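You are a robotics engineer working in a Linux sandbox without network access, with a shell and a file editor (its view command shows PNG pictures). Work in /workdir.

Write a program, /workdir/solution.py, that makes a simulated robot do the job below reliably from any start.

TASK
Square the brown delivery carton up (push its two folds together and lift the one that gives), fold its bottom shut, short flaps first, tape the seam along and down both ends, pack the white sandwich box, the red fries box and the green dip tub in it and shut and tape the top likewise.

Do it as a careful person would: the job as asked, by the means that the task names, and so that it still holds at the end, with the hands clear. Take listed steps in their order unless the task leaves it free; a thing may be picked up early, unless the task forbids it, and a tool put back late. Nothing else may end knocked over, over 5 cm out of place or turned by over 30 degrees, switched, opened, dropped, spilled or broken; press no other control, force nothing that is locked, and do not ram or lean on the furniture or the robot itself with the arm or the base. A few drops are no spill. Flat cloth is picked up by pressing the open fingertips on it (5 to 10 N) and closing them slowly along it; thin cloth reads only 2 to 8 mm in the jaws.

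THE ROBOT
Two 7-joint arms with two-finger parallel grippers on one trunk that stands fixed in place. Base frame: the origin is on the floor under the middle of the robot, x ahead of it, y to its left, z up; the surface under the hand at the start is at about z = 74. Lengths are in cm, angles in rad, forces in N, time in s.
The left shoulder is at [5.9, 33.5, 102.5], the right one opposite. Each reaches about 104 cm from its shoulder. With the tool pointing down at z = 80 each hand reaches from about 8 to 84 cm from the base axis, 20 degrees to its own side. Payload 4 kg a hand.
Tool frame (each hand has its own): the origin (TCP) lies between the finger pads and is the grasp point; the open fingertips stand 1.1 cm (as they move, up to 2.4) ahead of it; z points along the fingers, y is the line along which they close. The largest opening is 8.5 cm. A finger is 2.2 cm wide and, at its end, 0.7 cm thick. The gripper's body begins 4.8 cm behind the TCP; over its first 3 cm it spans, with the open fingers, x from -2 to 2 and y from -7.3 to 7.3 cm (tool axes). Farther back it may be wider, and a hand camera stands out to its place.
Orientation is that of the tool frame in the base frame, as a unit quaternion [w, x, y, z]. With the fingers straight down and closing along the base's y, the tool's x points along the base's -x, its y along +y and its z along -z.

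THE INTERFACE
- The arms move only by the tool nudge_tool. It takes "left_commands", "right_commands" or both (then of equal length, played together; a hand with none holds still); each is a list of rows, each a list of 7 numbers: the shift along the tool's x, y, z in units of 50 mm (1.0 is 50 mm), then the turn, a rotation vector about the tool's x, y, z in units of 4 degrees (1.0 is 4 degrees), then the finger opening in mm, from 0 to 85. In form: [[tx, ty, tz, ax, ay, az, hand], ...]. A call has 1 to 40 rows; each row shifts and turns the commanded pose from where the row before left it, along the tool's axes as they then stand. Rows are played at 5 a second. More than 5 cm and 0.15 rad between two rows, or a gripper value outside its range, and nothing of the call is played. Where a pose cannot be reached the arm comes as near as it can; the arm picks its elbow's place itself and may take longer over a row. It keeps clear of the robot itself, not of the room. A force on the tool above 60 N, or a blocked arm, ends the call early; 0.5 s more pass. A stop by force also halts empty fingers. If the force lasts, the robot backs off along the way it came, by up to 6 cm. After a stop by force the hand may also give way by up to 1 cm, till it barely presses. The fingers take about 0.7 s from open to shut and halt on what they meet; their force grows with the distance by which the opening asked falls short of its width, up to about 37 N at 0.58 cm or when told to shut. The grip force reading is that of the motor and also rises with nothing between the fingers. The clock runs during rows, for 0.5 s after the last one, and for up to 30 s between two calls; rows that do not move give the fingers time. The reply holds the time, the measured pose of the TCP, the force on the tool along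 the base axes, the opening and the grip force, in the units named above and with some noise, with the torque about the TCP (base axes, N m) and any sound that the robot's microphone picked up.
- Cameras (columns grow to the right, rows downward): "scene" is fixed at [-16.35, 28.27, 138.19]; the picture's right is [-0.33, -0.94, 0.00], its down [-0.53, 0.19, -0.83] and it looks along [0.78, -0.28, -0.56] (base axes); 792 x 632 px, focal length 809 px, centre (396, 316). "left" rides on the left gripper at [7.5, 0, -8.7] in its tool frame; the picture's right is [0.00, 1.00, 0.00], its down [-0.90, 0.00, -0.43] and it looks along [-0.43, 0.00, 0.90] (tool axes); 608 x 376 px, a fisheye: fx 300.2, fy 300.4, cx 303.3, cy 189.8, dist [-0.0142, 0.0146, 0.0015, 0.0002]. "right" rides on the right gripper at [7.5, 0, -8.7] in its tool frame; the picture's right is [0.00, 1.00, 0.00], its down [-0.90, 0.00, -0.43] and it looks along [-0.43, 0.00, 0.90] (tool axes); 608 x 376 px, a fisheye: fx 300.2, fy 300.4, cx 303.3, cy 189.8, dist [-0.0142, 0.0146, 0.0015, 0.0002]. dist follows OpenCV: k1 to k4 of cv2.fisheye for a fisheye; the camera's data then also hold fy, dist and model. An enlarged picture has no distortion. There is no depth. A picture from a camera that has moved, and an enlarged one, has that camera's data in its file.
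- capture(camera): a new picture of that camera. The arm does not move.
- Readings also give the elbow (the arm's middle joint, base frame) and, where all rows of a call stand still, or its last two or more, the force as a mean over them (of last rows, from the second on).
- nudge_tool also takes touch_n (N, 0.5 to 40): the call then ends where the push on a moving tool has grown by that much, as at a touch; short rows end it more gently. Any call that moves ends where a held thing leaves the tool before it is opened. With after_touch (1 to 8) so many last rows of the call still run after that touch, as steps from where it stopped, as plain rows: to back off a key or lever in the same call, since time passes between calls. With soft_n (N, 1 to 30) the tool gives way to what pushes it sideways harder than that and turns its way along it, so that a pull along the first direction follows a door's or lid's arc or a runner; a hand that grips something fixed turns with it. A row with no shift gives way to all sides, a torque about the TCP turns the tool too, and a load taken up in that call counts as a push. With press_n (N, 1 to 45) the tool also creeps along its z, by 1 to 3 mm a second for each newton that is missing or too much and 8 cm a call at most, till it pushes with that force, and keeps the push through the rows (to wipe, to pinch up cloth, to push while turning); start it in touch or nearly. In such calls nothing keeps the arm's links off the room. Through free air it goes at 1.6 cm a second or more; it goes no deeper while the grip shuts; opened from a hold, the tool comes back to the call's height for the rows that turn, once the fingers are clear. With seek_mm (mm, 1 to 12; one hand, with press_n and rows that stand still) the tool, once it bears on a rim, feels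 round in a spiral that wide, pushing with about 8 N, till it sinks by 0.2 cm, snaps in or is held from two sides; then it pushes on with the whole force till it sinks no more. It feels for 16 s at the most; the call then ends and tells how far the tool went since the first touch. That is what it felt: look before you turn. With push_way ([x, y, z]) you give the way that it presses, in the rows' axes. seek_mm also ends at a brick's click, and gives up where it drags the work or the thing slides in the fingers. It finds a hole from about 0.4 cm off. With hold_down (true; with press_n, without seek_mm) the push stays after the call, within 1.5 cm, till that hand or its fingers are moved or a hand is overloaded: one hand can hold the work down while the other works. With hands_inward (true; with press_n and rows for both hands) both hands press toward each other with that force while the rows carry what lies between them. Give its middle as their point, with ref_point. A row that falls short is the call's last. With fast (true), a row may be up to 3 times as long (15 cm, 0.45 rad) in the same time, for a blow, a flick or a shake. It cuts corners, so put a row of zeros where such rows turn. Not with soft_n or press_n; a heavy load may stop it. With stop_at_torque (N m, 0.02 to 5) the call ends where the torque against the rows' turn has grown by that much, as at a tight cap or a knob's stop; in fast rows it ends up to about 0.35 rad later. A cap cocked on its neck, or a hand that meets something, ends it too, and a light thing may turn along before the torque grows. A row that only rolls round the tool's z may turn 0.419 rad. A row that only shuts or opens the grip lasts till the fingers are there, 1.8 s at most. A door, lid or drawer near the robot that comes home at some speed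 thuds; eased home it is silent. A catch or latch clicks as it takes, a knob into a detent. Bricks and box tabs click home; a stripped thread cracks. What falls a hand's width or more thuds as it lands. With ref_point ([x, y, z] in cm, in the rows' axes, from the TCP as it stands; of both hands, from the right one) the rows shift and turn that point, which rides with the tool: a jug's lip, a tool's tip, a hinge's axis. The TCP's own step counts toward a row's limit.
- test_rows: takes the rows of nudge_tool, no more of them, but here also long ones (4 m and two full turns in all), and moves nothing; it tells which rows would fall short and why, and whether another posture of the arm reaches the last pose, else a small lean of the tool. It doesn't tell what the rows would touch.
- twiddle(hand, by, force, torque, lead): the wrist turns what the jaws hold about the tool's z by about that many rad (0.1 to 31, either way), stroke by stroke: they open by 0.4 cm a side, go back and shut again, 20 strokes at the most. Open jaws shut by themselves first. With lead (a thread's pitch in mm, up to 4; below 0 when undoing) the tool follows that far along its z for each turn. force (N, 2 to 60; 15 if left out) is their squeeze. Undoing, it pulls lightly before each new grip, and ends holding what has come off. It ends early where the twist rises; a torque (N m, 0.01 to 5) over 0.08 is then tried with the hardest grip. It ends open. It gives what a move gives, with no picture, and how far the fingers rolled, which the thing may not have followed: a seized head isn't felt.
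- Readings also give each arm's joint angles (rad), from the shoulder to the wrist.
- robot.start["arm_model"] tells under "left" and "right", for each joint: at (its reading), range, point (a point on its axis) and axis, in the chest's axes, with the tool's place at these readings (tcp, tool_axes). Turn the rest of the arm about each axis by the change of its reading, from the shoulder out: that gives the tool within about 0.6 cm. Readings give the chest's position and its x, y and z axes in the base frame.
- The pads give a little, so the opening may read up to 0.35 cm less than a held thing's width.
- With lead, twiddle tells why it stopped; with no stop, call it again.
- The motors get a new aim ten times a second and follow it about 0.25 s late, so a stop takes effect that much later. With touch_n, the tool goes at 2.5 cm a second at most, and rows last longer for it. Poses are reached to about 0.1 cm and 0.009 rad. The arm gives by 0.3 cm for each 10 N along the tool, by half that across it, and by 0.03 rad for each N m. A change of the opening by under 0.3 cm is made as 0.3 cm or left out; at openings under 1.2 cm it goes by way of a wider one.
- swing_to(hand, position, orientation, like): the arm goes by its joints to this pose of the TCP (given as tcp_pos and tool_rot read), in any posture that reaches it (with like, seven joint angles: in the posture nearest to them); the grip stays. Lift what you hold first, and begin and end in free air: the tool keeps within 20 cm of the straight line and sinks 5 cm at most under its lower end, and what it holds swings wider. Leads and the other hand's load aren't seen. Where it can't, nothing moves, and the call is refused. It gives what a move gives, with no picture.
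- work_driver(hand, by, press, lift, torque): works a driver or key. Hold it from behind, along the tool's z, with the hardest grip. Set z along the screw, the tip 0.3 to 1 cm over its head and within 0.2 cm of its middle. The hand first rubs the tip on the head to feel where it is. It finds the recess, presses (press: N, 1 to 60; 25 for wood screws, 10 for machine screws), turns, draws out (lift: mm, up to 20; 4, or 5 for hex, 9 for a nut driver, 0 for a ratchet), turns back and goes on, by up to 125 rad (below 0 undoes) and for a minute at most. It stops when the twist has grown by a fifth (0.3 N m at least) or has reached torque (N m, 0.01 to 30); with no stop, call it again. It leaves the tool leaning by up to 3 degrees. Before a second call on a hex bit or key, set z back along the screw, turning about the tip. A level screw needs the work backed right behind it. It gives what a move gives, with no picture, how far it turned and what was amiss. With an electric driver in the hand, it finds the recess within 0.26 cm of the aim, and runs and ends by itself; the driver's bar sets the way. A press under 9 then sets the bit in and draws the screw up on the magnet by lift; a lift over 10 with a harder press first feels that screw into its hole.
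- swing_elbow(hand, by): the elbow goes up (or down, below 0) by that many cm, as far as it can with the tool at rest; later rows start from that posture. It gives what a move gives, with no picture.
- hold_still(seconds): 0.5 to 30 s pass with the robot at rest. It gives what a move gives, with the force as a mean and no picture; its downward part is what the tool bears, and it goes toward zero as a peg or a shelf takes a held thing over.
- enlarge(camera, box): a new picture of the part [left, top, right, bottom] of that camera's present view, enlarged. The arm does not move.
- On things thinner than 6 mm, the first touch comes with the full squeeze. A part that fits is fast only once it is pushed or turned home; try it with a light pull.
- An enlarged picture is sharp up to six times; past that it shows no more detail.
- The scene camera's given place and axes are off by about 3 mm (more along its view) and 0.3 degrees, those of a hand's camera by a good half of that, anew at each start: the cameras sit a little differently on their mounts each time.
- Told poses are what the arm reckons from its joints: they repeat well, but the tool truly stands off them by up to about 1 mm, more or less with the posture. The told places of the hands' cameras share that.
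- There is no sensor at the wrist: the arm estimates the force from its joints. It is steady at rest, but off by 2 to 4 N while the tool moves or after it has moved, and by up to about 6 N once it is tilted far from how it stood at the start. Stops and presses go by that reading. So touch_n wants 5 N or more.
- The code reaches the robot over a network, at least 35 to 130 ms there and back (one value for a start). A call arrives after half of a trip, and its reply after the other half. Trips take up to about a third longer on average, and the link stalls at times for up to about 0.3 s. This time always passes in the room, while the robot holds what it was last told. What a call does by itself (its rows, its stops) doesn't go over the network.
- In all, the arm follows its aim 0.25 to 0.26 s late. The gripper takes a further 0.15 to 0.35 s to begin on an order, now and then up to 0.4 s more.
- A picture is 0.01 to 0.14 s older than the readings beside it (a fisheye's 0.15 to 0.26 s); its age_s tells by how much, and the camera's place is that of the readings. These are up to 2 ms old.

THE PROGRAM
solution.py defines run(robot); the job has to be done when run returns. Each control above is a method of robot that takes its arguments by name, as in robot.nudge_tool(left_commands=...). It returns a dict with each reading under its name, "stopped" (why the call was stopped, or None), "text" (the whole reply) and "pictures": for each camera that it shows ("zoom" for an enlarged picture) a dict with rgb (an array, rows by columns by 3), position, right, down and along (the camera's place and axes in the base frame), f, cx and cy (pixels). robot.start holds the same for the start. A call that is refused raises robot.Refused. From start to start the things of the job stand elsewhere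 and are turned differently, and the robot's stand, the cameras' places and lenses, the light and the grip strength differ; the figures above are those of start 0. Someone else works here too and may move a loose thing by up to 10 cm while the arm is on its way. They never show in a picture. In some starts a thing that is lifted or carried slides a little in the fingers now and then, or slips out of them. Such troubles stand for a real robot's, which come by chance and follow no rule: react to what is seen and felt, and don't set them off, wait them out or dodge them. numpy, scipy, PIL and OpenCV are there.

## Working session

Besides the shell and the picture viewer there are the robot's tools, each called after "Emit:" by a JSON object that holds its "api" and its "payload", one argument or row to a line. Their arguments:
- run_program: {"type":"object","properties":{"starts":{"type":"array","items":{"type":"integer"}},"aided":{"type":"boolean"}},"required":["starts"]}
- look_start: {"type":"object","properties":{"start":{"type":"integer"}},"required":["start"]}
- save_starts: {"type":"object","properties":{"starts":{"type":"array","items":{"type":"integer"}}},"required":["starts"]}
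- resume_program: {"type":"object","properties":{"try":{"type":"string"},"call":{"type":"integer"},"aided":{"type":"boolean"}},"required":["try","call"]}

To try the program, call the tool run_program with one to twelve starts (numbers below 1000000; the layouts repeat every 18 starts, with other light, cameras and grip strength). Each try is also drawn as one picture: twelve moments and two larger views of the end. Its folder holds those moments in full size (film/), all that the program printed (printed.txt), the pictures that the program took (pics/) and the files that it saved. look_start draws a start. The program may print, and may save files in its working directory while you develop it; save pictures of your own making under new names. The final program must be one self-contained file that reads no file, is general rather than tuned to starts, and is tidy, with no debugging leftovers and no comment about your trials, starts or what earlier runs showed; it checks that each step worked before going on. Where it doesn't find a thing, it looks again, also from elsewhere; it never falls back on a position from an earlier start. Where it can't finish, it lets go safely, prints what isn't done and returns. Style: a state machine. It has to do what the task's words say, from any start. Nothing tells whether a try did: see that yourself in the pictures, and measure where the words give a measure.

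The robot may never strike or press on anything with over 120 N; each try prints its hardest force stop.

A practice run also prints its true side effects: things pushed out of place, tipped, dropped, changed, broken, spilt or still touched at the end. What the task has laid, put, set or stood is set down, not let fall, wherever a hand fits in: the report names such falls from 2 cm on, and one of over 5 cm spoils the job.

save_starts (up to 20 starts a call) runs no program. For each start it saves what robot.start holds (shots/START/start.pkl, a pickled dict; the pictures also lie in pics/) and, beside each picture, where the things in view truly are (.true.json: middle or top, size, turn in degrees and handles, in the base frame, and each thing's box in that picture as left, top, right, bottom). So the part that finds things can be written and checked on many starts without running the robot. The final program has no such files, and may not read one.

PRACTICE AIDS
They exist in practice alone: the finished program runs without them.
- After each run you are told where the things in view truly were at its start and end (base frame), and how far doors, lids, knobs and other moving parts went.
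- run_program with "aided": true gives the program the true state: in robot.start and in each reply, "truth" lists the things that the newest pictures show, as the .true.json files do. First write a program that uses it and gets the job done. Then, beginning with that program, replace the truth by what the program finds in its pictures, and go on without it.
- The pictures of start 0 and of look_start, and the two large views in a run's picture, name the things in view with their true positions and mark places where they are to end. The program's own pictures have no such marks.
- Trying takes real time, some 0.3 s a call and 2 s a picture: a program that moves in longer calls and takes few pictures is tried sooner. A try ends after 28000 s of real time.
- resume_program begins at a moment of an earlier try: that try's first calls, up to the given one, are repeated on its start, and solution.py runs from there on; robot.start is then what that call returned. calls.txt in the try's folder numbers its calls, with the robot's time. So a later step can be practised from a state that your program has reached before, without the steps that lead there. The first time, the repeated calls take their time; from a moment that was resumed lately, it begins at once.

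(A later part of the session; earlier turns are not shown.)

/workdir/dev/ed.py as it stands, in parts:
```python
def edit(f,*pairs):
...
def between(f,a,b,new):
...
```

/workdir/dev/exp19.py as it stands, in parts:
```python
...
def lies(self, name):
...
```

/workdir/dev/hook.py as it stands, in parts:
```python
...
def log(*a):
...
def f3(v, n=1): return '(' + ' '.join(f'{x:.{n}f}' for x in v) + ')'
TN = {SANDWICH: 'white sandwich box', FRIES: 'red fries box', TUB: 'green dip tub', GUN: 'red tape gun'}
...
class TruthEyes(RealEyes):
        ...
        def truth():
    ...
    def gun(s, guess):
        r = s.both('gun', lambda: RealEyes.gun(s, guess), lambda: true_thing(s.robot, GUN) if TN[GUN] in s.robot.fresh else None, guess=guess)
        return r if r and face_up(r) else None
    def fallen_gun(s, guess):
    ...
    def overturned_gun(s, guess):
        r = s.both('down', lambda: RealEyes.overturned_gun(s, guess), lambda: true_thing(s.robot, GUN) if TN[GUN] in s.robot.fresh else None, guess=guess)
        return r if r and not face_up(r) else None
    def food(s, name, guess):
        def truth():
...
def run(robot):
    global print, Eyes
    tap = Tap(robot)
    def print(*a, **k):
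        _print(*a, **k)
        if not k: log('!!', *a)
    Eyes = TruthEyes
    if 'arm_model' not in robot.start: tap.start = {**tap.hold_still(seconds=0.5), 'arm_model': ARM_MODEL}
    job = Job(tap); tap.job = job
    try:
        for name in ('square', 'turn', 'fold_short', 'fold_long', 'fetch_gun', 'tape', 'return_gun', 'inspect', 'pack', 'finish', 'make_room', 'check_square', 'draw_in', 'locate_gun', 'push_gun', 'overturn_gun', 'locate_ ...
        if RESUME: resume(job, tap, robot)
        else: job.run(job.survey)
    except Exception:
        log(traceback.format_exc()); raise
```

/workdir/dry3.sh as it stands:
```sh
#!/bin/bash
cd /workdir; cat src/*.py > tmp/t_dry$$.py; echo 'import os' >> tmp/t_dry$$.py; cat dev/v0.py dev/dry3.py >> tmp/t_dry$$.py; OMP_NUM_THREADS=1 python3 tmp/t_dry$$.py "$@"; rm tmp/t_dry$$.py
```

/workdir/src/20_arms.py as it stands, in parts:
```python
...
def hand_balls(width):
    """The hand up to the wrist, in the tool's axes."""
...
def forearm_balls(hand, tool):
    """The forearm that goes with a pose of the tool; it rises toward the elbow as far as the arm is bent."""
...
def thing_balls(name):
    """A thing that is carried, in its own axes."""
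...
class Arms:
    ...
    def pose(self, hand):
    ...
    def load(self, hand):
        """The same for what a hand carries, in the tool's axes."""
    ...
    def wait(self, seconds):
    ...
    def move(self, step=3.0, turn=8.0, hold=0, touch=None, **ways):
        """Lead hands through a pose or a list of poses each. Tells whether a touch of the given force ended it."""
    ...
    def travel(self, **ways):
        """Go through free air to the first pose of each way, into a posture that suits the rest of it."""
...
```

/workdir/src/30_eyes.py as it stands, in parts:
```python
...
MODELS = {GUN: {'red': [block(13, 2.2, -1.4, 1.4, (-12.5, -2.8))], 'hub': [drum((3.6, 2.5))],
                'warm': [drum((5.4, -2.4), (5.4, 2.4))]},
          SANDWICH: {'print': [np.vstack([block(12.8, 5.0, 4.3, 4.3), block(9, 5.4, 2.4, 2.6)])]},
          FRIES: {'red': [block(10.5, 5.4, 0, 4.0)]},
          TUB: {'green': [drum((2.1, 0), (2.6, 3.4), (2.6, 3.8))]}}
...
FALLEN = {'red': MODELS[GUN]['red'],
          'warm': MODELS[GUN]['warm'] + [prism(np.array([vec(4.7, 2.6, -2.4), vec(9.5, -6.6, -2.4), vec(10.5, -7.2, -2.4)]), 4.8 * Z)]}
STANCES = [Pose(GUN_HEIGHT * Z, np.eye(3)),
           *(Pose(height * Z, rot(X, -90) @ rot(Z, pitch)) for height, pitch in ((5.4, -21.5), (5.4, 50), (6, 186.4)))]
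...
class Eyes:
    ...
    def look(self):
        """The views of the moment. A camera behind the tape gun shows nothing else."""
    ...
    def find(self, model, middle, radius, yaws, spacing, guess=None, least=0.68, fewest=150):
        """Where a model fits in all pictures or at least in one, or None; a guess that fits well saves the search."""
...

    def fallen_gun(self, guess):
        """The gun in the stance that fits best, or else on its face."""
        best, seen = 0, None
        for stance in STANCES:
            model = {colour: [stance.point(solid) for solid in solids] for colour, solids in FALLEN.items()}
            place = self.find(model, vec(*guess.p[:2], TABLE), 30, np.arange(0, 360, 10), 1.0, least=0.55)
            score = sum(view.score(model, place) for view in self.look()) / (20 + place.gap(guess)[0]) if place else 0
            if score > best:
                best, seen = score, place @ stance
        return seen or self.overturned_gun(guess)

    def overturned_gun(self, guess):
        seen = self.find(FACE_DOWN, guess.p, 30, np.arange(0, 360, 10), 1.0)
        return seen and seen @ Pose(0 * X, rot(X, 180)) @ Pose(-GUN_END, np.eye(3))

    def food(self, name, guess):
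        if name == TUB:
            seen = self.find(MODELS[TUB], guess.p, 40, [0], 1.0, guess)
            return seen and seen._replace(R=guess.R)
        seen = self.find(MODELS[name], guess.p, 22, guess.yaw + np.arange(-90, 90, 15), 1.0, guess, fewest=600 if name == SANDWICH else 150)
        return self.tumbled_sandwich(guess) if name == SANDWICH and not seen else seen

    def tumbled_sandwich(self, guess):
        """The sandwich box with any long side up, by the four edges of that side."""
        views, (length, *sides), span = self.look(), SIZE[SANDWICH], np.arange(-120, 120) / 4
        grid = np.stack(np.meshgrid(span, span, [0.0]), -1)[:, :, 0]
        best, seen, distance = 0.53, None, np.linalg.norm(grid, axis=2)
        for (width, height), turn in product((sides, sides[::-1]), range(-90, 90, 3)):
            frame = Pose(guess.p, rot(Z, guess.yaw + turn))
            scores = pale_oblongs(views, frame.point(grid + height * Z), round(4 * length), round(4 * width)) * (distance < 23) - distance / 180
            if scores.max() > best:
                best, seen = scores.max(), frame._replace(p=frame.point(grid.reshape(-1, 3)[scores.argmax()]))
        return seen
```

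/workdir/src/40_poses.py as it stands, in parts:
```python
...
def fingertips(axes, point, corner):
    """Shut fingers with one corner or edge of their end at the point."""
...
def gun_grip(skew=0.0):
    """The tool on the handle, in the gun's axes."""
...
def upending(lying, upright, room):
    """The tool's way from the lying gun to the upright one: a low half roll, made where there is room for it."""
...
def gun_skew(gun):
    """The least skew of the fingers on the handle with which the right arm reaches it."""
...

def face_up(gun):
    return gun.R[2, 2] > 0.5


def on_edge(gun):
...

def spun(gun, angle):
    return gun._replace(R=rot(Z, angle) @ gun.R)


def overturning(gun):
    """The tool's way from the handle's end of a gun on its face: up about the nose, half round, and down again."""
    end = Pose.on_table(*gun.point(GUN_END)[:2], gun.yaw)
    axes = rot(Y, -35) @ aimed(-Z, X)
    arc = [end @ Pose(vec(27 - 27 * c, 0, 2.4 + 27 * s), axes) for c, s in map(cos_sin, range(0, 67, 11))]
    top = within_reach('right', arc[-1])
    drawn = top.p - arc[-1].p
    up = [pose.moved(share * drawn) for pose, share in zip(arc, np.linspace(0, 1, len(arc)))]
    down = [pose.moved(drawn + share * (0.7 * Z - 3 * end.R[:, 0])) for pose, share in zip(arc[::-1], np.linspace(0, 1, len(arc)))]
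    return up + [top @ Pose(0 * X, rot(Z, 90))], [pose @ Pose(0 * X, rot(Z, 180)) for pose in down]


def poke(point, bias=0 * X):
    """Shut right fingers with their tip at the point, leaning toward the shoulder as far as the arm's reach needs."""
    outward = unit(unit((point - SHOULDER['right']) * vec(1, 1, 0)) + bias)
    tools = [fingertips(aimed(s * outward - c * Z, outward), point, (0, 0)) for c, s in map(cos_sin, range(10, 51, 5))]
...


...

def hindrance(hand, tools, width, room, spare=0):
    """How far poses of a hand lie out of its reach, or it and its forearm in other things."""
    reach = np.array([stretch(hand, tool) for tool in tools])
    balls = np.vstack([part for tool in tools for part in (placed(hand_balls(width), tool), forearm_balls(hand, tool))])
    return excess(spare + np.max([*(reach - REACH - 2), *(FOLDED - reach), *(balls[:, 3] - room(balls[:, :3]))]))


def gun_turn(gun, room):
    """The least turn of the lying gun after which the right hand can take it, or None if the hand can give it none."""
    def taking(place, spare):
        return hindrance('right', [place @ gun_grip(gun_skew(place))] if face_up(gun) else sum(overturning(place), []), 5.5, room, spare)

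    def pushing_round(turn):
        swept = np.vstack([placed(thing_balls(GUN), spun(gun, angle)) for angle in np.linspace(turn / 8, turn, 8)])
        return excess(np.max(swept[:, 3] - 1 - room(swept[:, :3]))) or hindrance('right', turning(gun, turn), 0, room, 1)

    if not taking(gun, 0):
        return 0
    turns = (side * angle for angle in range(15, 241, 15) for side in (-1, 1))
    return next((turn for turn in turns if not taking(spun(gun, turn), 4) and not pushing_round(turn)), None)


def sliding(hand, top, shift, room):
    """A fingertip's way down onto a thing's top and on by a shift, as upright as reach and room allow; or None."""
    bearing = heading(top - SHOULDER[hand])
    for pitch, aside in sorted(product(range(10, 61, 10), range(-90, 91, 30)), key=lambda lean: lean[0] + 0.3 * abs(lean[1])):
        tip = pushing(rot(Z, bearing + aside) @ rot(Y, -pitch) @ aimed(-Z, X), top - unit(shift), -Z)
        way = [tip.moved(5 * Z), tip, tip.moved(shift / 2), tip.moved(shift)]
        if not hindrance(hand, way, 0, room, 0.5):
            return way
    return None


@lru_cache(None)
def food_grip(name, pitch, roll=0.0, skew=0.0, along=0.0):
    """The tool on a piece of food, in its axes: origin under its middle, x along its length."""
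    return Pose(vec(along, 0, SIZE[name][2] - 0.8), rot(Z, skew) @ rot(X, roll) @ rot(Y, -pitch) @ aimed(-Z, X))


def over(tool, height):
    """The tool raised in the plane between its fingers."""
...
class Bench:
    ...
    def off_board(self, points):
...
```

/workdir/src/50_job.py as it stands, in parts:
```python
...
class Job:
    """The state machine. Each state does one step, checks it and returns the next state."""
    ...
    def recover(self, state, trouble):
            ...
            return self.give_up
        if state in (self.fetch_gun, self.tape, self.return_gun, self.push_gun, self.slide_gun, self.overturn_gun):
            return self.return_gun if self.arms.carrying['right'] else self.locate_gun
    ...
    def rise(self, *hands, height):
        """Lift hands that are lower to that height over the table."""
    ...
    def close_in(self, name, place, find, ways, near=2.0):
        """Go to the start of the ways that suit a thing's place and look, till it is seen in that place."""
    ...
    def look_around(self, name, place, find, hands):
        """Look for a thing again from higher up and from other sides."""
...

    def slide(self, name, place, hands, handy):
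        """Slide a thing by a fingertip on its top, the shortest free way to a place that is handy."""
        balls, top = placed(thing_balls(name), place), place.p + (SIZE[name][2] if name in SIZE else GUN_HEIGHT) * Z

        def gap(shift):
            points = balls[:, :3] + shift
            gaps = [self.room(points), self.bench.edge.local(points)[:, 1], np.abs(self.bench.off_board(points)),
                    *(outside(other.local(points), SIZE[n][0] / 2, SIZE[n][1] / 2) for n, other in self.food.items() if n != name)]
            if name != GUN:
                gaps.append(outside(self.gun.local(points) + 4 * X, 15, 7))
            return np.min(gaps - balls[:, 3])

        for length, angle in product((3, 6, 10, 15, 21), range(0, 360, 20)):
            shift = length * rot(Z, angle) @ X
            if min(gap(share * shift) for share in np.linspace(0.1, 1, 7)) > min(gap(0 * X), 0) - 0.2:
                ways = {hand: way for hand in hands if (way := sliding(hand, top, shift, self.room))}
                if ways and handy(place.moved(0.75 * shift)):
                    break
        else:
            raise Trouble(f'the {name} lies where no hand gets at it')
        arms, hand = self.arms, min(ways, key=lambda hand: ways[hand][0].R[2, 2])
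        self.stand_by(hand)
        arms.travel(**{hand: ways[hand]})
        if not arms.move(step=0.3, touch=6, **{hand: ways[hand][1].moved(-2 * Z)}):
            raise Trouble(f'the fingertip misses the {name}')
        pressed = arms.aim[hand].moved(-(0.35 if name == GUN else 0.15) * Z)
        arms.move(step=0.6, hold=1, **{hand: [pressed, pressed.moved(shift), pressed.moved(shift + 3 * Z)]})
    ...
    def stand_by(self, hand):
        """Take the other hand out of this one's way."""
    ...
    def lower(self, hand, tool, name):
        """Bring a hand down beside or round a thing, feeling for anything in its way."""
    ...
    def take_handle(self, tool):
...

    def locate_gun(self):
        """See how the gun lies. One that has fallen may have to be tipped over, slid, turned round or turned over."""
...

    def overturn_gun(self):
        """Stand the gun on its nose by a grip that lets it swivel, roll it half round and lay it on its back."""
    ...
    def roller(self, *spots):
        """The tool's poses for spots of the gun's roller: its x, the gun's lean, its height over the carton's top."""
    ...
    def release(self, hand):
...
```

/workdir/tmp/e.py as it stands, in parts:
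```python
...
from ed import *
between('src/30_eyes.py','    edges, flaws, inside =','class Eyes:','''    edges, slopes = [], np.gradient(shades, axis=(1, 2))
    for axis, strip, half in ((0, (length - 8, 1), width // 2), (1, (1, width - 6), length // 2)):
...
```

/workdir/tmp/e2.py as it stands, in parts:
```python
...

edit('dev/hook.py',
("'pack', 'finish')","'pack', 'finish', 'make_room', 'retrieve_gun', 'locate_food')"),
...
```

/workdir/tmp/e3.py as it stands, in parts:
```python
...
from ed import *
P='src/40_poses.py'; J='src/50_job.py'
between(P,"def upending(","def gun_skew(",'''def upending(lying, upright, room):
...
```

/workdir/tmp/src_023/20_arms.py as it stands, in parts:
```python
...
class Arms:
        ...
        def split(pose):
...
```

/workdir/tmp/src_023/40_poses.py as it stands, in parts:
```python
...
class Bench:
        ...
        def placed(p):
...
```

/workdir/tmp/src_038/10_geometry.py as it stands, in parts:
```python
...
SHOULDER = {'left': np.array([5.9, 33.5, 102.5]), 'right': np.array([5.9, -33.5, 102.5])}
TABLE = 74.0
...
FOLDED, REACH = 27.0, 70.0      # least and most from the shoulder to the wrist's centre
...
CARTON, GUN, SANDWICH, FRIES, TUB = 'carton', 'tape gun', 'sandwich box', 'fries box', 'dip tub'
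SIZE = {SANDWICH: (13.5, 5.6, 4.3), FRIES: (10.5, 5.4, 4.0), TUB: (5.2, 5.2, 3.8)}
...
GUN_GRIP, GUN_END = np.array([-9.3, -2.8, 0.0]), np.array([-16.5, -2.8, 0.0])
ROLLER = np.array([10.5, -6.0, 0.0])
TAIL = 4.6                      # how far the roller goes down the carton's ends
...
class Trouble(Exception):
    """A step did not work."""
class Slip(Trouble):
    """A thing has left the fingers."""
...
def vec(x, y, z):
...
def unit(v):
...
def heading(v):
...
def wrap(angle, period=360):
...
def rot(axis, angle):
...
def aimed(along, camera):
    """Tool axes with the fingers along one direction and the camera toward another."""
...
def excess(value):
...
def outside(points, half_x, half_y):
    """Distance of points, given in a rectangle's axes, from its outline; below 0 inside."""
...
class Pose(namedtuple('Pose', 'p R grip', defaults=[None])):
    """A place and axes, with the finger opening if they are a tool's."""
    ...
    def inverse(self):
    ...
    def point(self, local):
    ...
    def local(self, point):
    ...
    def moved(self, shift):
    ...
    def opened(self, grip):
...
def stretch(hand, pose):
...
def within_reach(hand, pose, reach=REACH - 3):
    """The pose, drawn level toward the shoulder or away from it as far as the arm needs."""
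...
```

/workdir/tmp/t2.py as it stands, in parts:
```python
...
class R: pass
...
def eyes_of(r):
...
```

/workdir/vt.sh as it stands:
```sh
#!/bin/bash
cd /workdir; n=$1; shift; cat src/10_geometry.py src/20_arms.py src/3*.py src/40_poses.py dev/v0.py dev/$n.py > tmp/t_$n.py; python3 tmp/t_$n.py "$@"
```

```bash
cd /workdir && python3 - <<'P'
import sys; sys.path.insert(0,'dev')
from ed import *
between('src/40_poses.py','def spun(gun, angle):','def overturning(gun):','''def spun(gun, angle, lever=0 * X):
    """The lying gun after a push on a point of it has turned it by the angle."""
    centre = gun.point(-0.2 * lever)
    return Pose(centre + rot(Z, angle) @ (gun.p - centre), rot(Z, angle) @ gun.R)


''')
between('src/40_poses.py','def poke(point, bias','def sliding(hand','''def hindrance(hand, tools, width, room, spare=0):
    """How far poses of a hand lie out of its reach, or it and its forearm in other things."""
    reach = np.array([stretch(hand, tool) for tool in tools])
    balls = np.vstack([part for tool in tools for part in (placed(hand_balls(width), tool), forearm_balls(hand, tool))])
    return excess(spare + np.max([*(reach - REACH - 2), *(FOLDED - reach), *(balls[:, 3] - room(balls[:, :3]))]))


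def poke(point, most, bias=0 * X):
    """Shut right fingers with their tip at the point, leaning toward the shoulder as far as the arm's reach needs."""
    outward = unit(unit((point - SHOULDER['right']) * vec(1, 1, 0)) + bias)
    tools = [fingertips(aimed(s * outward - c * Z, outward), point, (0, 0)) for c, s in map(cos_sin, range(10, most + 1, 5))]
    return next((tool for tool in tools if stretch('right', tool) < REACH - 3), tools[-1])


def toppling(gun, room, edge):
    """The fingertip's way that tips a gun on edge over, onto its back unless the table ends there; or None."""
    push = gun.R[:, 2] * (-1 if edge.local(gun.p - 14 * gun.R[:, 2])[1] > 4 else 1)
    way = [poke(gun.p + 3.5 * Z + gap * push, 50, 0.5 * push) for gap in (-6.5, -3, 0, 3.5)]
    return None if hindrance('right', way, 0, room, -1) else way


def turning(gun, turn, room):
    """The fingertip's way that pushes the lying gun round by its roller or by its handle; or None."""
    side = np.sign(turn)
    for lever in (ROLLER, GUN_END + 1.5 * X):
        places = [spun(gun, angle, lever) for angle in np.linspace(-side * 230 / np.linalg.norm(lever), turn, 8)]
        way = [poke(place.point(lever) - 2.3 * side * np.cross(Z, place.R @ unit(lever)) - 0.4 * Z, 35) for place in places]
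        if not hindrance('right', way, 0, room, 1.5):
            return way
    return None


def taking(gun, room, spare=0):
    """How far the right hand is from getting hold of the gun as it lies or stands."""
    tools = sum(overturning(gun), []) if face_down(gun) else [gun @ gun_grip(gun_skew(gun))]
    return hindrance('right', tools, 5.5, room, spare)


def gun_turn(gun, room, edge):
    """The first push of the least turn after which the right hand can take the lying gun: 0 if it needs none, None if none will do."""
    if not taking(gun, room):
        return 0
    for size, side in product(range(15, 211, 15) if edge.local(gun.p)[1] > 10 else (), (-1, 1)):
        starts, push = np.linspace(0, side * size, 1 + size // 70, endpoint=False, retstep=True)
        swept = np.vstack([placed(thing_balls(GUN), spun(gun, side * angle)) for angle in range(15, size + 1, 15)])
        if (not taking(spun(gun, side * size), room, 4) and np.all(room(swept[:, :3]) > swept[:, 3] - 1)
                and all(turning(spun(gun, start), push, room) for start in starts)):
            return push
    return None


''')
edit('src/40_poses.py',
('''def face_up(gun):
    return gun.R[2, 2] > 0.5
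''','''def face_down(gun):
    return gun.R[2, 2] < -0.5
'''),
("top - unit(shift), -Z)","top, -Z)"))
between('src/50_job.py','    def slide(self, name','        arms, hand = self.arms, min(ways','''    def slide(self, name, place, hands, handy):
        """Slide a thing by a fingertip on its top, the shortest free way to a place that is handy."""
        balls = placed(thing_balls(name), place)
        height, behind, press = (2.6, 2.7, 0.35) if name == GUN else (SIZE[name][2], 1, 0.15)     # behind the knob on the gun's hub

        def gap(shift):
            points = balls[:, :3] + shift
            gaps = [self.room(points), np.abs(self.bench.off_board(points)),
                    *(outside(other.local(points), SIZE[n][0] / 2, SIZE[n][1] / 2) for n, other in self.food.items() if n != name)]
            if name != GUN:
                gaps.append(outside(self.gun.local(points) + 4 * X, 15, 7))
            return min(np.min(gaps - balls[:, 3]), self.bench.edge.local(place.p + shift)[1] - 8)

        for length, angle in product((3, 6, 10, 15, 21), range(0, 360, 20)):
            shift = length * rot(Z, angle) @ X
            if min(gap(share * shift) for share in np.linspace(0.1, 1, 7)) > min(gap(0 * X), 0) - 0.2:
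                top = place.p + height * Z - behind * unit(shift)
                ways = {hand: way for hand in hands if (way := sliding(hand, top, shift, self.room))}
                if ways and handy(place.moved(0.75 * shift)):
                    break
        else:
            raise Trouble(f'the {name} lies where no hand gets at it')
''')
edit('src/50_job.py',("moved(-(0.35 if name == GUN else 0.15) * Z)","moved(-press * Z)"))
between('src/50_job.py','    def locate_gun(self):','    def overturn_gun(self):','''    def fallen_gun(self, guess):
        seen = self.eyes.fallen_gun(guess)
        return seen if seen and self.room(seen.p[None])[0] > 1 and self.bench.edge.local(seen.p)[1] > -1 else None

    def locate_gun(self):
        """See how the gun lies. One that has fallen may have to be tipped over, slid, turned round or turned over."""
        gun = self.gun = self.look_around(GUN, self.gun, self.fallen_gun, ['right'])
        if on_edge(gun):
            handy = gun.point(GUN_GRIP)[2] > TABLE + 12 and self.box.local(gun.p)[0] > 16 and not taking(gun, self.room)
            return self.lift_gun if handy else self.push_gun
        turn = gun_turn(gun, self.room, self.bench.edge)
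        return self.slide_gun if turn is None else self.push_gun if turn else self.overturn_gun if face_down(gun) else self.fetch_gun

    def lift_gun(self):
        """Take a gun that stands on its nose by the handle, to lay it back in its place."""
        def way(gun):
            grip = (gun @ gun_grip(gun_skew(gun))).opened(70)
            return {'right': [over(grip, 5).moved(-7 * grip.R[:, 2]), grip]}

        self.gun = self.close_in(GUN, self.gun, self.fallen_gun, way)
        self.take_handle(way(self.gun)['right'][1])
        self.arms.carrying['right'], self.arms.held['right'] = GUN, gun_grip()
        self.arms.shift(step=0.7, right=2 * Z + 2 * self.box.R[:, 0])
        return self.return_gun

    def slide_gun(self):
        self.gun = self.slide(GUN, self.gun, ['right'], lambda place: gun_turn(place, self.room, self.bench.edge) is not None)
        return self.locate_gun

    def push_gun(self):
        """Tip the gun over, or push it round till its handle points toward the hand."""
        gun, room, edge = self.gun, self.room, self.bench.edge
        way = toppling(gun, room, edge) if on_edge(gun) else turning(gun, gun_turn(gun, room, edge), room)
        if not way:
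            raise Trouble('the tape gun stands where no hand gets at it')
        self.stand_by('right')
        self.arms.travel(right=[within_reach('right', way[0].moved(9 * Z), REACH), *way])
        self.lower('right', way[0], GUN)
        self.arms.move(step=0.5, hold=2, touch=15, right=way)
        self.rise('right', height=18)
        return self.locate_gun

''')
edit('src/50_job.py',("self.return_gun, self.push_gun, self.slide_gun, self.overturn_gun):","self.return_gun, self.lift_gun, self.push_gun, self.slide_gun, self.overturn_gun):"))
between('src/30_eyes.py','    def fallen_gun(self, guess):','    def overturned_gun','''    def fallen_gun(self, guess):
        """The gun in the stance that fits best, or else on its face."""
        best, seen = 0, None
        for stance in STANCES:
            model = {colour: [stance.point(solid) for solid in solids] for colour, solids in FALLEN.items()}
            place = self.find(model, vec(*guess.p[:2], TABLE), 30, np.arange(0, 360, 10), 1.0, least=0.55)
            if place:
                gun, hub = place @ stance, {'hub': MODELS[GUN]['hub']}
                score = sum(view.score(model, place) + (gun.local(view.camera.p)[2] > 3) * view.score(hub, gun) for view in self.look())
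                if score / (20 + place.gap(guess)[0]) > best:
                    best, seen = score / (20 + place.gap(guess)[0]), gun
        return seen or self.overturned_gun(guess)

''')
edit('dev/hook.py',("r if r and face_up(r) else None","r if r and r.R[2, 2] > .5 else None"),("r if r and not face_up(r) else None","r if r and face_down(r) else None"),("'slide_food', 'slide_gun')","'slide_food', 'slide_gun', 'lift_gun')"))
P
grep -n "face_up" src/*.py dev/dry*.py dev/hook.py dev/exp17.py; cat dev/v27.py; cat dev/dry3.py
```

```text
dev/dry2.py:96:    T=[g]; j.gun=g; j.eyes.gun=lambda g:T[0] if face_up(T[0]) else None; j.eyes.overturned_gun=lambda g:T[0]
dev/dry2.py:97:    o=f'{START} far {np.linalg.norm((g.p-SHOULDER["right"])[:2]):.0f} off {wrap(g.yaw-heading(g.p-SHOULDER["right"])):.0f} up {face_up(g)}'
seen=set()
for f in sorted(glob.glob('runs/032_*/look_*_gun.pkl')+glob.glob('runs/032_*/look_*_down.pkl'))[::-1]:
    r=load(f); t=r['truth'].get('red tape gun')
    if not t or 'red tape gun' not in r['fresh'] or 'locate' not in r['where']: continue
    k=(f.split('/')[1],round(t['centre'][0]/3),round(t['centre'][1]/3),t['centre'][2])
    if k in seen: continue
    seen.add(k); e=eyes_of(r); c=np.array(t['centre']); t0=time.time(); g=e.fallen_gun(r['guess'])
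    print(f"{f[9:-4]:22} z{c[2]:.1f} t{t['tilt']:3}", g and f"{(g.point(vec(-3.65,-.9,0))-c).round(1)} {wrap(g.yaw-t['yaw']):.0f} {g.R[:,2].round(1)}", g and on_edge(g) and [round(stretch('right',p)) for p in toppling(g)], f'{time.time()-t0:.0f}s',flush=True)
# random lies of food and gun: how does the dry job go on from there
src=open('dev/dry.py').read().split('for START in')[0]; exec(src)
rng=np.random.default_rng(int(sys.argv[2])); KIND=sys.argv[1]
Fake_n=Fake.nudge_tool
def nudge(s,touch_n=None,**c):
    r=Fake_n(s,touch_n,**c)
    if touch_n==6: r['stopped']='touch as was asked'
    return r
Fake.nudge_tool=nudge
for k in range(int(sys.argv[3])):
    START=int(rng.integers(18)); t0=time.time()
    r=Fake(pickle.load(open(f'shots/{START}/start.pkl','rb'))); j=r.job=Job(r); j.survey(); b=j.bench; trace=[]
    if KIND=='food':
        j.shape=Shape(UPRIGHT); j.box=j.work=b.work_place(UPRIGHT,j.food,True); names=list(j.food); i=int(rng.integers(3)); name=names[i]
        for n in names[:i]: j.food.pop(n)
        while True:
            p=j.food[name].p+rng.uniform(0,1)*(j.box.p-j.food[name].p)+vec(*rng.normal(0,14 if name==TUB else 8,2),0)
            pl=Pose.on_table(*p[:2],rng.uniform(-180,180),BOARD*(b.off_board(p)<0)); B=placed(thing_balls(name),pl)[:,:3]
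            if min(j.room(B).min(),b.edge.local(B)[:,1].min(),np.abs(b.off_board(B)).min()+1.5,*(outside(o.local(B),SIZE[n][0]/2,SIZE[n][1]/2).min() for n,o in j.food.items() if n!=name))>2.8: break
        j.food[name]=pl; state=j.pack; end='put_in'; j.watch()
    else:
        name=GUN; j.shape=Shape(BOTTOM_UP,90,90,90,90); j.box=j.work=b.work_place(BOTTOM_UP,j.food); j.gun_home=j.gun
        while True:
            p=j.box.point(vec(28,4,0)+vec(*rng.normal(0,11,2),0)); pl=Pose.on_table(*p[:2],rng.uniform(-180,180),3); B=placed(thing_balls(GUN),pl)
            if (j.room(B[:,:3])-B[:,3]).min()>-1 and b.edge.local(p)[1]>4: break
        j.gun=pl; state=j.locate_gun; end='fetch_gun'; j.watch()
        Eyes.fallen_gun=lambda s,g:g
    o=f'{START:2} {name[:4]} {j.box.local(pl.p)[:2].round(0)} yaw {wrap(pl.yaw-j.box.yaw):4.0f} r{np.linalg.norm((pl.p-SHOULDER["right"])[:2]):3.0f}:'
    for _ in range(12):
        n=state.__name__; o+=' '+n
        if n==end: break
        try:
            if n=='push_gun': t=np.clip(gun_turn(j.gun,j.room),-90,90)
            state=state()
            if n=='push_gun': j.gun=spun(j.gun,t); o+=f'({t})'
            if n=='slide_gun': o+=f'{j.box.local(j.gun.p)[:2].round(0)}'
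        except Trouble as t: o+=f' !! {t}'; break
    print(o.replace(' locate_gun','').replace(' locate_food','').replace(' pack',''),f'[{time.time()-t0:.0f}s]','; '.join(f'{a} {h} {k} {v:.1f}' for (a,h,k),v in r.worst.items() if v>1),*r.notes[:2],flush=True)
```

```bash
cd /workdir && cat > dev/v50.py <<'P'
seen=set()
for f in sorted(glob.glob('runs/040_*/look_*_fallen.pkl')):
    r=load(f); t=r['truth'].get('red tape gun')
    if not t or not 45<t['tilt']<135: continue
    k=(f.split('/')[1],round(t['centre'][0]/2),round(t['centre'][1]/2),t['centre'][2])
    if k in seen or t['centre'][2]>90: continue
    seen.add(k); e=eyes_of(r); c=np.array(t['centre']); t0=time.time(); g=e.fallen_gun(r['guess'])
    print(f"{f[9:-4]:22} z{c[2]:.1f} t{t['tilt']:3}", g and f"{(g.point(vec(-3.65,-.9,0))-c).round(1)} {wrap(g.yaw-t['yaw']):.0f} {g.R[:,2].round(1)} grip z {g.point(GUN_GRIP)[2]-TABLE:.1f} skew {gun_skew(g)} {stretch('right',g@gun_grip(gun_skew(g))):.0f}", f'{time.time()-t0:.0f}s',flush=True)
P
sed -i 's/t=np.clip(gun_turn(j.gun,j.room),-90,90)/t=gun_turn(j.gun,j.room,b.edge)/; s/o+=f.({t}).$/o+=f"({t:.0f})"/' dev/dry3.py
(./vt.sh v50 > tmp/o1.txt 2>&1 &) ; ./dry3.sh gun 1 24; sleep 5; cat tmp/o1.txt
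```

```text
 8 tape [37.  8.] yaw -133 r 80: push_gun(60) push_gun(60) push_gun(60) fetch_gun [4s] 
 9 tape [26. -1.] yaw   51 r 65: fetch_gun [1s] 
17 tape [28.  1.] yaw   60 r 71: fetch_gun [1s] 
 2 tape [26. -1.] yaw  -60 r 71: slide_gun[42. 13.] slide_gun[39. 14.] slide_gun[38. 11.] push_gun(60) push_gun(60) fetch_gun [9s] 
 5 tape [27. 27.] yaw  109 r 92: fetch_gun [1s] 
17 tape [24. 26.] yaw -145 r 93: slide_gun !! the tape gun lies where no hand gets at it [4s] 
 7 tape [ 22. -14.] yaw  -90 r 52: slide_gun[ 27. -17.] push_gun(-50) push_gun(-38) fetch_gun [4s] 
 0 tape [29.  4.] yaw  -62 r 74: slide_gun[38.  9.] push_gun(60) push_gun(60) fetch_gun [6s] 
 9 tape [31. -7.] yaw -171 r 63: push_gun(-60) fetch_gun [2s] 
14 tape [30. -1.] yaw  118 r 67: fetch_gun [1s] 
15 tape [25. -5.] yaw   97 r 65: fetch_gun [1s] 
14 tape [27.  1.] yaw   40 r 67: push_gun(30) fetch_gun [2s] 
10 tape [26.  4.] yaw  146 r 72: fetch_gun [1s] 
 1 tape [32. -3.] yaw -160 r 66: slide_gun[30. -5.] push_gun(-38) fetch_gun [3s] 
 5 tape [35. 17.] yaw   81 r 87: fetch_gun [1s] 
11 tape [26. 13.] yaw  -69 r 81: slide_gun[47. 15.] slide_gun[41. 13.] push_gun(60) push_gun(60) fetch_gun [11s] 
 2 tape [35. 21.] yaw  144 r 94: slide_gun[28.  8.] fetch_gun [8s] 
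 6 tape [19. -2.] yaw   93 r 65: fetch_gun [1s] 
 2 tape [24.  7.] yaw  155 r 77: fetch_gun [1s] 
17 tape [19.  0.] yaw  133 r 66: fetch_gun [1s] 
 6 tape [27.  3.] yaw  168 r 73: slide_gun[29.  6.] push_gun(-60) fetch_gun [2s] 
 9 tape [23.  1.] yaw   77 r 66: fetch_gun [1s] 
16 tape [25. -3.] yaw   27 r 66: slide_gun[30.  6.] push_gun(45) fetch_gun [3s] 
 2 tape [36. 11.] yaw -122 r 86: slide_gun[38.  9.] push_gun(60) push_gun(60) push_gun(60) fetch_gun [8s] 
start253/look_0081_fallen z78.9 t 90 [ 0.   0.3 -0. ] -0 [-0.9 -0.4  0. ] grip z 4.6 skew 39 80 6s
start254/look_0097_fallen z82.7 t 90 [-0.1 -0.2  0.1] -0 [-1.  -0.1  0. ] grip z 14.3 skew 0 55 7s
start254/look_0105_fallen z82.7 t 90 [-0.3 -0.   0.1] -2 [-1. -0.  0.] grip z 14.3 skew 0 58 6s
start255/look_0141_fallen z78.9 t 90 [ 0.1  0.3 -0. ] -0 [-0.9 -0.4  0. ] grip z 4.6 skew 39 83 6s
start257/look_0087_fallen z78.5 t 90 [-0.1 -0.   0.4] -1 [-1.  -0.2  0. ] grip z 4.6 skew 39 74 7s
start257/look_0095_fallen z78.1 t 90 [-0.5 -0.7  0.8] -1 [-0.9  0.4  0. ] grip z 4.6 skew 0 60 8s
start257/look_0103_fallen z78.2 t 90 None 7s
start258/look_0098_fallen z82.7 t 90 [0.4 0.  0.1] -5 [-1. -0.  0.] grip z 14.3 skew 0 53 7s
start260/look_0069_fallen z78.9 t 90 [-0.3  0.1 -0. ] 0 [-0.3 -1.   0. ] grip z 4.6 skew -39 106 7s
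start261/look_0069_fallen z82.7 t 90 [ 0.1 -0.1  0.1] -3 [-1.  -0.1  0. ] grip z 14.3 skew 0 53 7s
start261/look_0115_fallen z82.7 t 90 [-0.  -0.1  0.1] -2 [-1.  0.  0.] grip z 14.3 skew 0 48 7s
```

```bash
cd /workdir && python3 - <<'P'
import sys; sys.path.insert(0,'dev')
from ed import *
edit('src/50_job.py',("handy(place.moved(0.75 * shift))","handy(place.moved(shift - unit(shift)))"))
P
cat > dev/exp20.py <<'P'

# drop the gun at several moments, get it back, then tape
DROPS = []; Job.STEPS = 200
_tape = Job.tape
def tape(self):
    arms = self.arms
    if not DROPS:
        rng = np.random.default_rng(int(abs(self.robot.start['right_tcp_pos'][0]) * 100))
        DROPS.extend([None, int(rng.choice([8, 9])), 4, int(rng.choice([6, 7]))])
    if DROPS[-1] is None or arms.reading['time_s'] > 680: return _tape(self)
    self.setbacks.clear()
    k = DROPS.pop()
    way = upending(arms.aim['right'], self.box @ self.roller(self.COURSE[0])[0], self.room)
    way += [self.box @ p for p in self.roller((19, -32, -TAIL), (20, 0, 5))]
    arms.move(right=way[:k + 1])
    place = arms.pose('right') @ arms.held['right'].inverse()
    self.release('right'); arms.wait(1)
    log(f'DROP {k} hub{f3(place.p)} local{f3(self.box.local(place.p))} edge {self.bench.edge.local(place.p)[1]:.0f}')
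    raise Slip(GUN, place)
_locate = Job.locate_gun
def locate_gun(self):
    try: return _locate(self)
    finally:
        t = self.robot.truth.get(TN[GUN]); c = np.array(t['centre'])
        log(f"LIES {f3(c)} tilt {t['tilt']} local{f3(self.box.local(c)[:2], 0)} edge {self.bench.edge.local(c)[1]:.0f} far {np.linalg.norm((c - SHOULDER['right'])[:2]):.0f} off {wrap(t['yaw'] - heading(c - SHOULDER['right'])):.0f} {'' if TN[GUN] in self.robot.fresh else 'stale'} turn {gun_turn(self.gun, self.room, self.bench.edge)}")
        if self.arms.reading['time_s'] > 950 or self.setbacks['locate_gun', 1, 3] > 1: raise SystemExit
_inspect = Job.inspect
def inspect(self):
    nxt = _inspect(self); log('TAPED'); raise SystemExit
Job.tape, Job.locate_gun, Job.inspect = tape, locate_gun, inspect
_run = run
def run(robot):
    try: _run(robot)
    except SystemExit: pass
P
./build.sh log dev/exp20.py
```

```text
2283 lines
```

Emit:
{"api": "run_program", "payload": {
  "starts": [252,253,254,255,256,258,259,260,261,262],
  "aided": true
}}

```text
start 252: the program ran to its end; ended at 858 s after 339 calls; force stops 0; side effects: none; picture: runs/041_start252/film.png
truly, at the start (base frame, cm): brown delivery carton middle [59.9, -4.4, 74.2], turned -61.0 degrees; white sandwich box middle [51.8, 20.3, 77.3], turned -159.0 degrees; brown delivery carton inside top [56.0, -6.5, 82.8], turned -61.0 degrees; red fries box middle [48.7, 29.2, 77.2], turned -164.0 degrees; green dip tub middle [45.8, 37.7, 77.1], turned -161.0 degrees; brown delivery carton left bottom flap middle [50.3, -5.7, 74.9], turned to 0.0 degrees (shut 90.0, open 0.0); brown delivery carton front bottom flap middle [51.7, -8.9, 74.2], turned to 0.0 degrees (shut 90.0, open 0.0); brown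 delivery carton left wall middle [58.2, -1.3, 74.9], turned to 2.0 degrees (shut 90.0, open 0.0); black order board middle [48.9, 28.8, 74.6], turned -161.0 degrees; brown delivery carton back bottom flap middle [60.0, -23.8, 75.2], turned to 0.0 degrees (shut 90.0, open 0.0); brown delivery carton back wall middle [68.2, -19.2, 75.2], turned to 178.0 degrees (shut 90.0, open 0.0); brown delivery carton left top flap middle [66.0, 3.1, 74.9], turned to 0.0 degrees (shut 90.0, open 0.0); brown delivery carton front top flap middle [68.1, 0.2, 74.2], turned to 0.0 degrees (shut 90.0, open 0.0); brown delivery carton right bottom flap middle [62.0, -26.6, 74.5], turned to -0.0 degrees (shut 90.0, open 0.0); brown delivery carton right wall middle [69.9, -22.3, 74.5], turned to 2.0 degrees (shut 90.0, open 0.0); brown delivery carton back top flap middle [76.4, -14.6, 75.2], turned to 0.0 degrees (shut 90.0, open 0.0)
truly, at the end (base frame, cm): brown delivery carton middle [55.1, -14.3, 87.6], turned -63.0 degrees; white sandwich box middle [51.8, 20.3, 77.3], turned -159.0 degrees; brown delivery carton inside top [62.9, -10.4, 92.1], turned -63.0 degrees; red fries box middle [48.7, 29.2, 77.2], turned -164.0 degrees; green dip tub middle [45.8, 37.7, 77.1], turned -161.0 degrees; brown delivery carton left wall middle [57.4, 0.5, 87.6], turned to 89.8 degrees (shut 90.0, open 0.0); brown delivery carton left bottom flap middle [59.3, -3.4, 92.3], turned to 90.0 degrees (shut 90.0, open 0.0); brown delivery carton right bottom flap middle [66.5, -17.4, 92.3], turned to 90.0 degrees (shut 90.0, open 0.0); brown delivery carton right wall middle [68.4, -21.3, 87.6], turned to 89.8 degrees (shut 90.0, open 0.0); brown delivery carton front bottom flap middle [59.0,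 -12.4, 92.7], turned to 90.2 degrees (shut 90.0, open 0.0); brown delivery carton back bottom flap middle [66.8, -8.4, 92.7], turned to 90.3 degrees (shut 90.0, open 0.0); brown delivery carton left top flap middle [57.4, 0.5, 78.7], turned to -0.0 degrees (shut 90.0, open 0.0); brown delivery carton right top flap middle [68.4, -21.2, 78.7], turned to 0.9 degrees (shut 90.0, open 0.0); brown delivery carton back wall middle [70.6, -6.5, 87.6], turned to 90.2 degrees (shut 90.0, open 0.0); black order board middle [48.9, 28.8, 74.6], turned -161.0 degrees; brown delivery carton front top flap middle [55.1, -14.3, 78.3], turned to -0.4 degrees (shut 90.0, open 0.0)
truly, parts that move: brown delivery carton left bottom flap turns from 90 (shut) to 0 (open) degrees: 0 at the start, 0 to 129.4 on the way, 90 at the end; brown delivery carton front bottom flap turns from 90 (shut) to 0 (open) degrees: 0 at the start, 0 to 90.3 on the way, 90.2 at the end; brown delivery carton left wall turns from 90 (shut) to 0 (open) degrees: 2 at the start, 2 to 135 on the way, 89.8 at the end; brown delivery carton back bottom flap turns from 90 (shut) to 0 (open) degrees: 0 at the start, 0 to 90.3 on the way, 90.3 at the end; brown delivery carton back wall turns from 90 (shut) to 0 (open) degrees: 178 at the start, 45 to 178 on the way, 90.2 at the end; brown delivery carton left top flap turns from 90 (shut) to 0 (open) degrees: 0 at the start, 0 to 0 on the way, -0 at the end; brown delivery carton front top flap turns from 90 (shut) to 0 (open) degrees: 0 at the start, -0.9 to 1 on the way, -0.4 at the end; brown delivery carton right bottom flap turns from 90 (shut) to 0 (open) degrees: -0 at the start, -0 to 127.4 on the way, 90 at the end
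tape: the tape gun slipped out of the fingers
inspect: the tape does not cover the seam and both ends
tape: the tape gun slipped out of the fingers
tape: the tape gun slipped out of the fingers

start 253: the program ran to its end; ended at 740 s after 310 calls; force stops 0; side effects: none; picture: runs/041_start253/film.png
truly, at the start (base frame, cm): brown delivery carton middle [62.9, -20.1, 74.2], turned -99.0 degrees; white sandwich box middle [80.8, 1.9, 77.3], turned 180.0 degrees; brown delivery carton inside top [58.5, -19.4, 82.8], turned -99.0 degrees; red fries box middle [81.2, 11.3, 77.2], turned 175.0 degrees; green dip tub middle [81.6, 20.3, 77.1], turned 178.0 degrees; brown delivery carton back bottom flap middle [50.9, -35.4, 75.2], turned to 0.0 degrees (shut 90.0, open 0.0); brown delivery carton front bottom flap middle [53.6, -18.6, 74.2], turned to 0.0 degrees (shut 90.0, open 0.0); brown delivery carton left bottom flap middle [54.6, -15.2, 74.9], turned to 0.0 degrees (shut 90.0, open 0.0); brown delivery carton right bottom flap middle [50.8, -38.9, 74.5], turned to -0.0 degrees (shut 90.0, open 0.0); brown delivery carton back wall middle [60.2, -36.9, 75.2], turned to 178.0 degrees (shut 90.0, open 0.0); brown delivery carton left wall middle [63.4, -16.6, 74.9], turned to 2.0 degrees (shut 90.0, open 0.0); brown delivery carton right wall middle [59.7, -40.4, 74.5], turned to 2.0 degrees (shut 90.0, open 0.0); brown delivery carton back top flap middle [69.5, -38.4, 75.2], turned to 0.0 degrees (shut 90.0, open 0.0); brown delivery carton front top flap middle [72.2, -21.6, 74.2], turned to 0.0 degrees (shut 90.0, open 0.0); brown delivery carton left top flap middle [72.3, -18.1, 74.9], turned to 0.0 degrees (shut 90.0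, open 0.0); brown delivery carton right top flap middle [68.5, -41.8, 74.5], turned to -0.0 degrees (shut 90.0, open 0.0)
truly, at the end (base frame, cm): brown delivery carton middle [51.5, -18.0, 87.6], turned -67.0 degrees; white sandwich box middle [80.8, 1.9, 77.3], turned 180.0 degrees; brown delivery carton inside top [59.5, -14.6, 92.1], turned -67.0 degrees; red fries box middle [81.2, 11.3, 77.2], turned 175.0 degrees; green dip tub middle [81.6, 20.3, 77.1], turned 178.0 degrees; brown delivery carton left wall middle [54.7, -3.4, 87.6], turned to 89.8 degrees (shut 90.0, open 0.0); brown delivery carton right bottom flap middle [62.6, -21.8, 92.3], turned to 90.0 degrees (shut 90.0, open 0.0); brown delivery carton left bottom flap middle [56.4, -7.4, 92.3], turned to 90.0 degrees (shut 90.0, open 0.0); brown delivery carton right wall middle [64.3, -25.8, 87.6], turned to 89.8 degrees (shut 90.0, open 0.0); brown delivery carton front bottom flap middle [55.5, -16.3, 92.7], turned to 90.2 degrees (shut 90.0, open 0.0); brown delivery carton back bottom flap middle [63.6, -12.9, 92.7], turned to 90.3 degrees (shut 90.0, open 0.0); brown delivery carton left top flap middle [54.7, -3.4, 78.7], turned to 0.0 degrees (shut 90.0, open 0.0); brown delivery carton right top flap middle [64.3, -25.8, 78.7], turned to 0.6 degrees (shut 90.0, open 0.0); brown delivery carton back wall middle [67.5, -11.2, 87.6], turned to 90.2 degrees (shut 90.0, open 0.0); brown delivery carton front top flap middle [51.5, -18.0, 78.3], turned to 0.1 degrees (shut 90.0, open 0.0); black order board middle [81.2, 10.8, 74.6], turned 178.0 degrees
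truly, parts that move: brown delivery carton back bottom flap turns from 90 (shut) to 0 (open) degrees: 0 at the start, 0 to 90.3 on the way, 90.3 at the end; brown delivery carton front bottom flap turns from 90 (shut) to 0 (open) degrees: 0 at the start, 0 to 90.3 on the way, 90.2 at the end; brown delivery carton left bottom flap turns from 90 (shut) to 0 (open) degrees: 0 at the start, 0 to 130.4 on the way, 90 at the end; brown delivery carton right bottom flap turns from 90 (shut) to 0 (open) degrees: -0 at the start, -0 to 126.6 on the way, 90 at the end; brown delivery carton back wall turns from 90 (shut) to 0 (open) degrees: 178 at the start, 45 to 178 on the way, 90.2 at the end; brown delivery carton left wall turns from 90 (shut) to 0 (open) degrees: 2 at the start, 2 to 135 on the way, 89.8 at the end; brown delivery carton right wall turns from 90 (shut) to 0 (open) degrees: 2 at the start, 2 to 135 on the way, 89.8 at the end; brown delivery carton back top flap turns from 90 (shut) to 0 (open) degrees: 0 at the start, -0.2 to 1.8 on the way, 1.1 at the end
tape: the tape gun slipped out of the fingers
inspect: the tape does not cover the seam and both ends
tape: the tape gun slipped out of the fingers
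tape: the tape gun slipped out of the fingers

start 254: the program ran to its end; ended at 610 s after 247 calls; force stops 0; side effects: none; picture: runs/041_start254/film.png
truly, at the start (base frame, cm): brown delivery carton middle [62.6, -1.9, 74.2], turned -48.0 degrees; white sandwich box middle [60.5, 31.4, 77.3], turned -74.0 degrees; brown delivery carton inside top [59.3, -4.9, 82.8], turned -48.0 degrees; red fries box middle [51.3, 29.0, 77.2], turned -79.0 degrees; green dip tub middle [42.6, 26.7, 77.1], turned -76.0 degrees; brown delivery carton left bottom flap middle [53.5, -5.2, 74.9], turned to 0.0 degrees (shut 90.0, open 0.0); brown delivery carton front bottom flap middle [55.6, -8.1, 74.2], turned to 0.0 degrees (shut 90.0, open 0.0); black order board middle [51.8, 29.1, 74.6], turned -76.0 degrees; brown delivery carton left wall middle [60.3, 0.7, 74.9], turned to 2.0 degrees (shut 90.0, open 0.0); brown delivery carton back bottom flap middle [66.8, -20.8, 75.2], turned to 0.0 degrees (shut 90.0, open 0.0); brown delivery carton back wall middle [73.9, -14.6, 75.2], turned to 178.0 degrees (shut 90.0, open 0.0); brown delivery carton right bottom flap middle [69.5, -23.2, 74.5], turned to -0.0 degrees (shut 90.0, open 0.0); brown delivery carton left top flap middle [67.0, 6.7, 74.9], turned to 0.0 degrees (shut 90.0, open 0.0); brown delivery carton front top flap middle [69.6, 4.3, 74.2], turned to 0.0 degrees (shut 90.0, open 0.0); brown delivery carton right wall middle [76.2, -17.3, 74.5], turned to 2.0 degrees (shut 90.0, open 0.0); brown delivery carton back top flap middle [80.9, -8.4, 75.2], turned to 0.0 degrees (shut 90.0, open 0.0)
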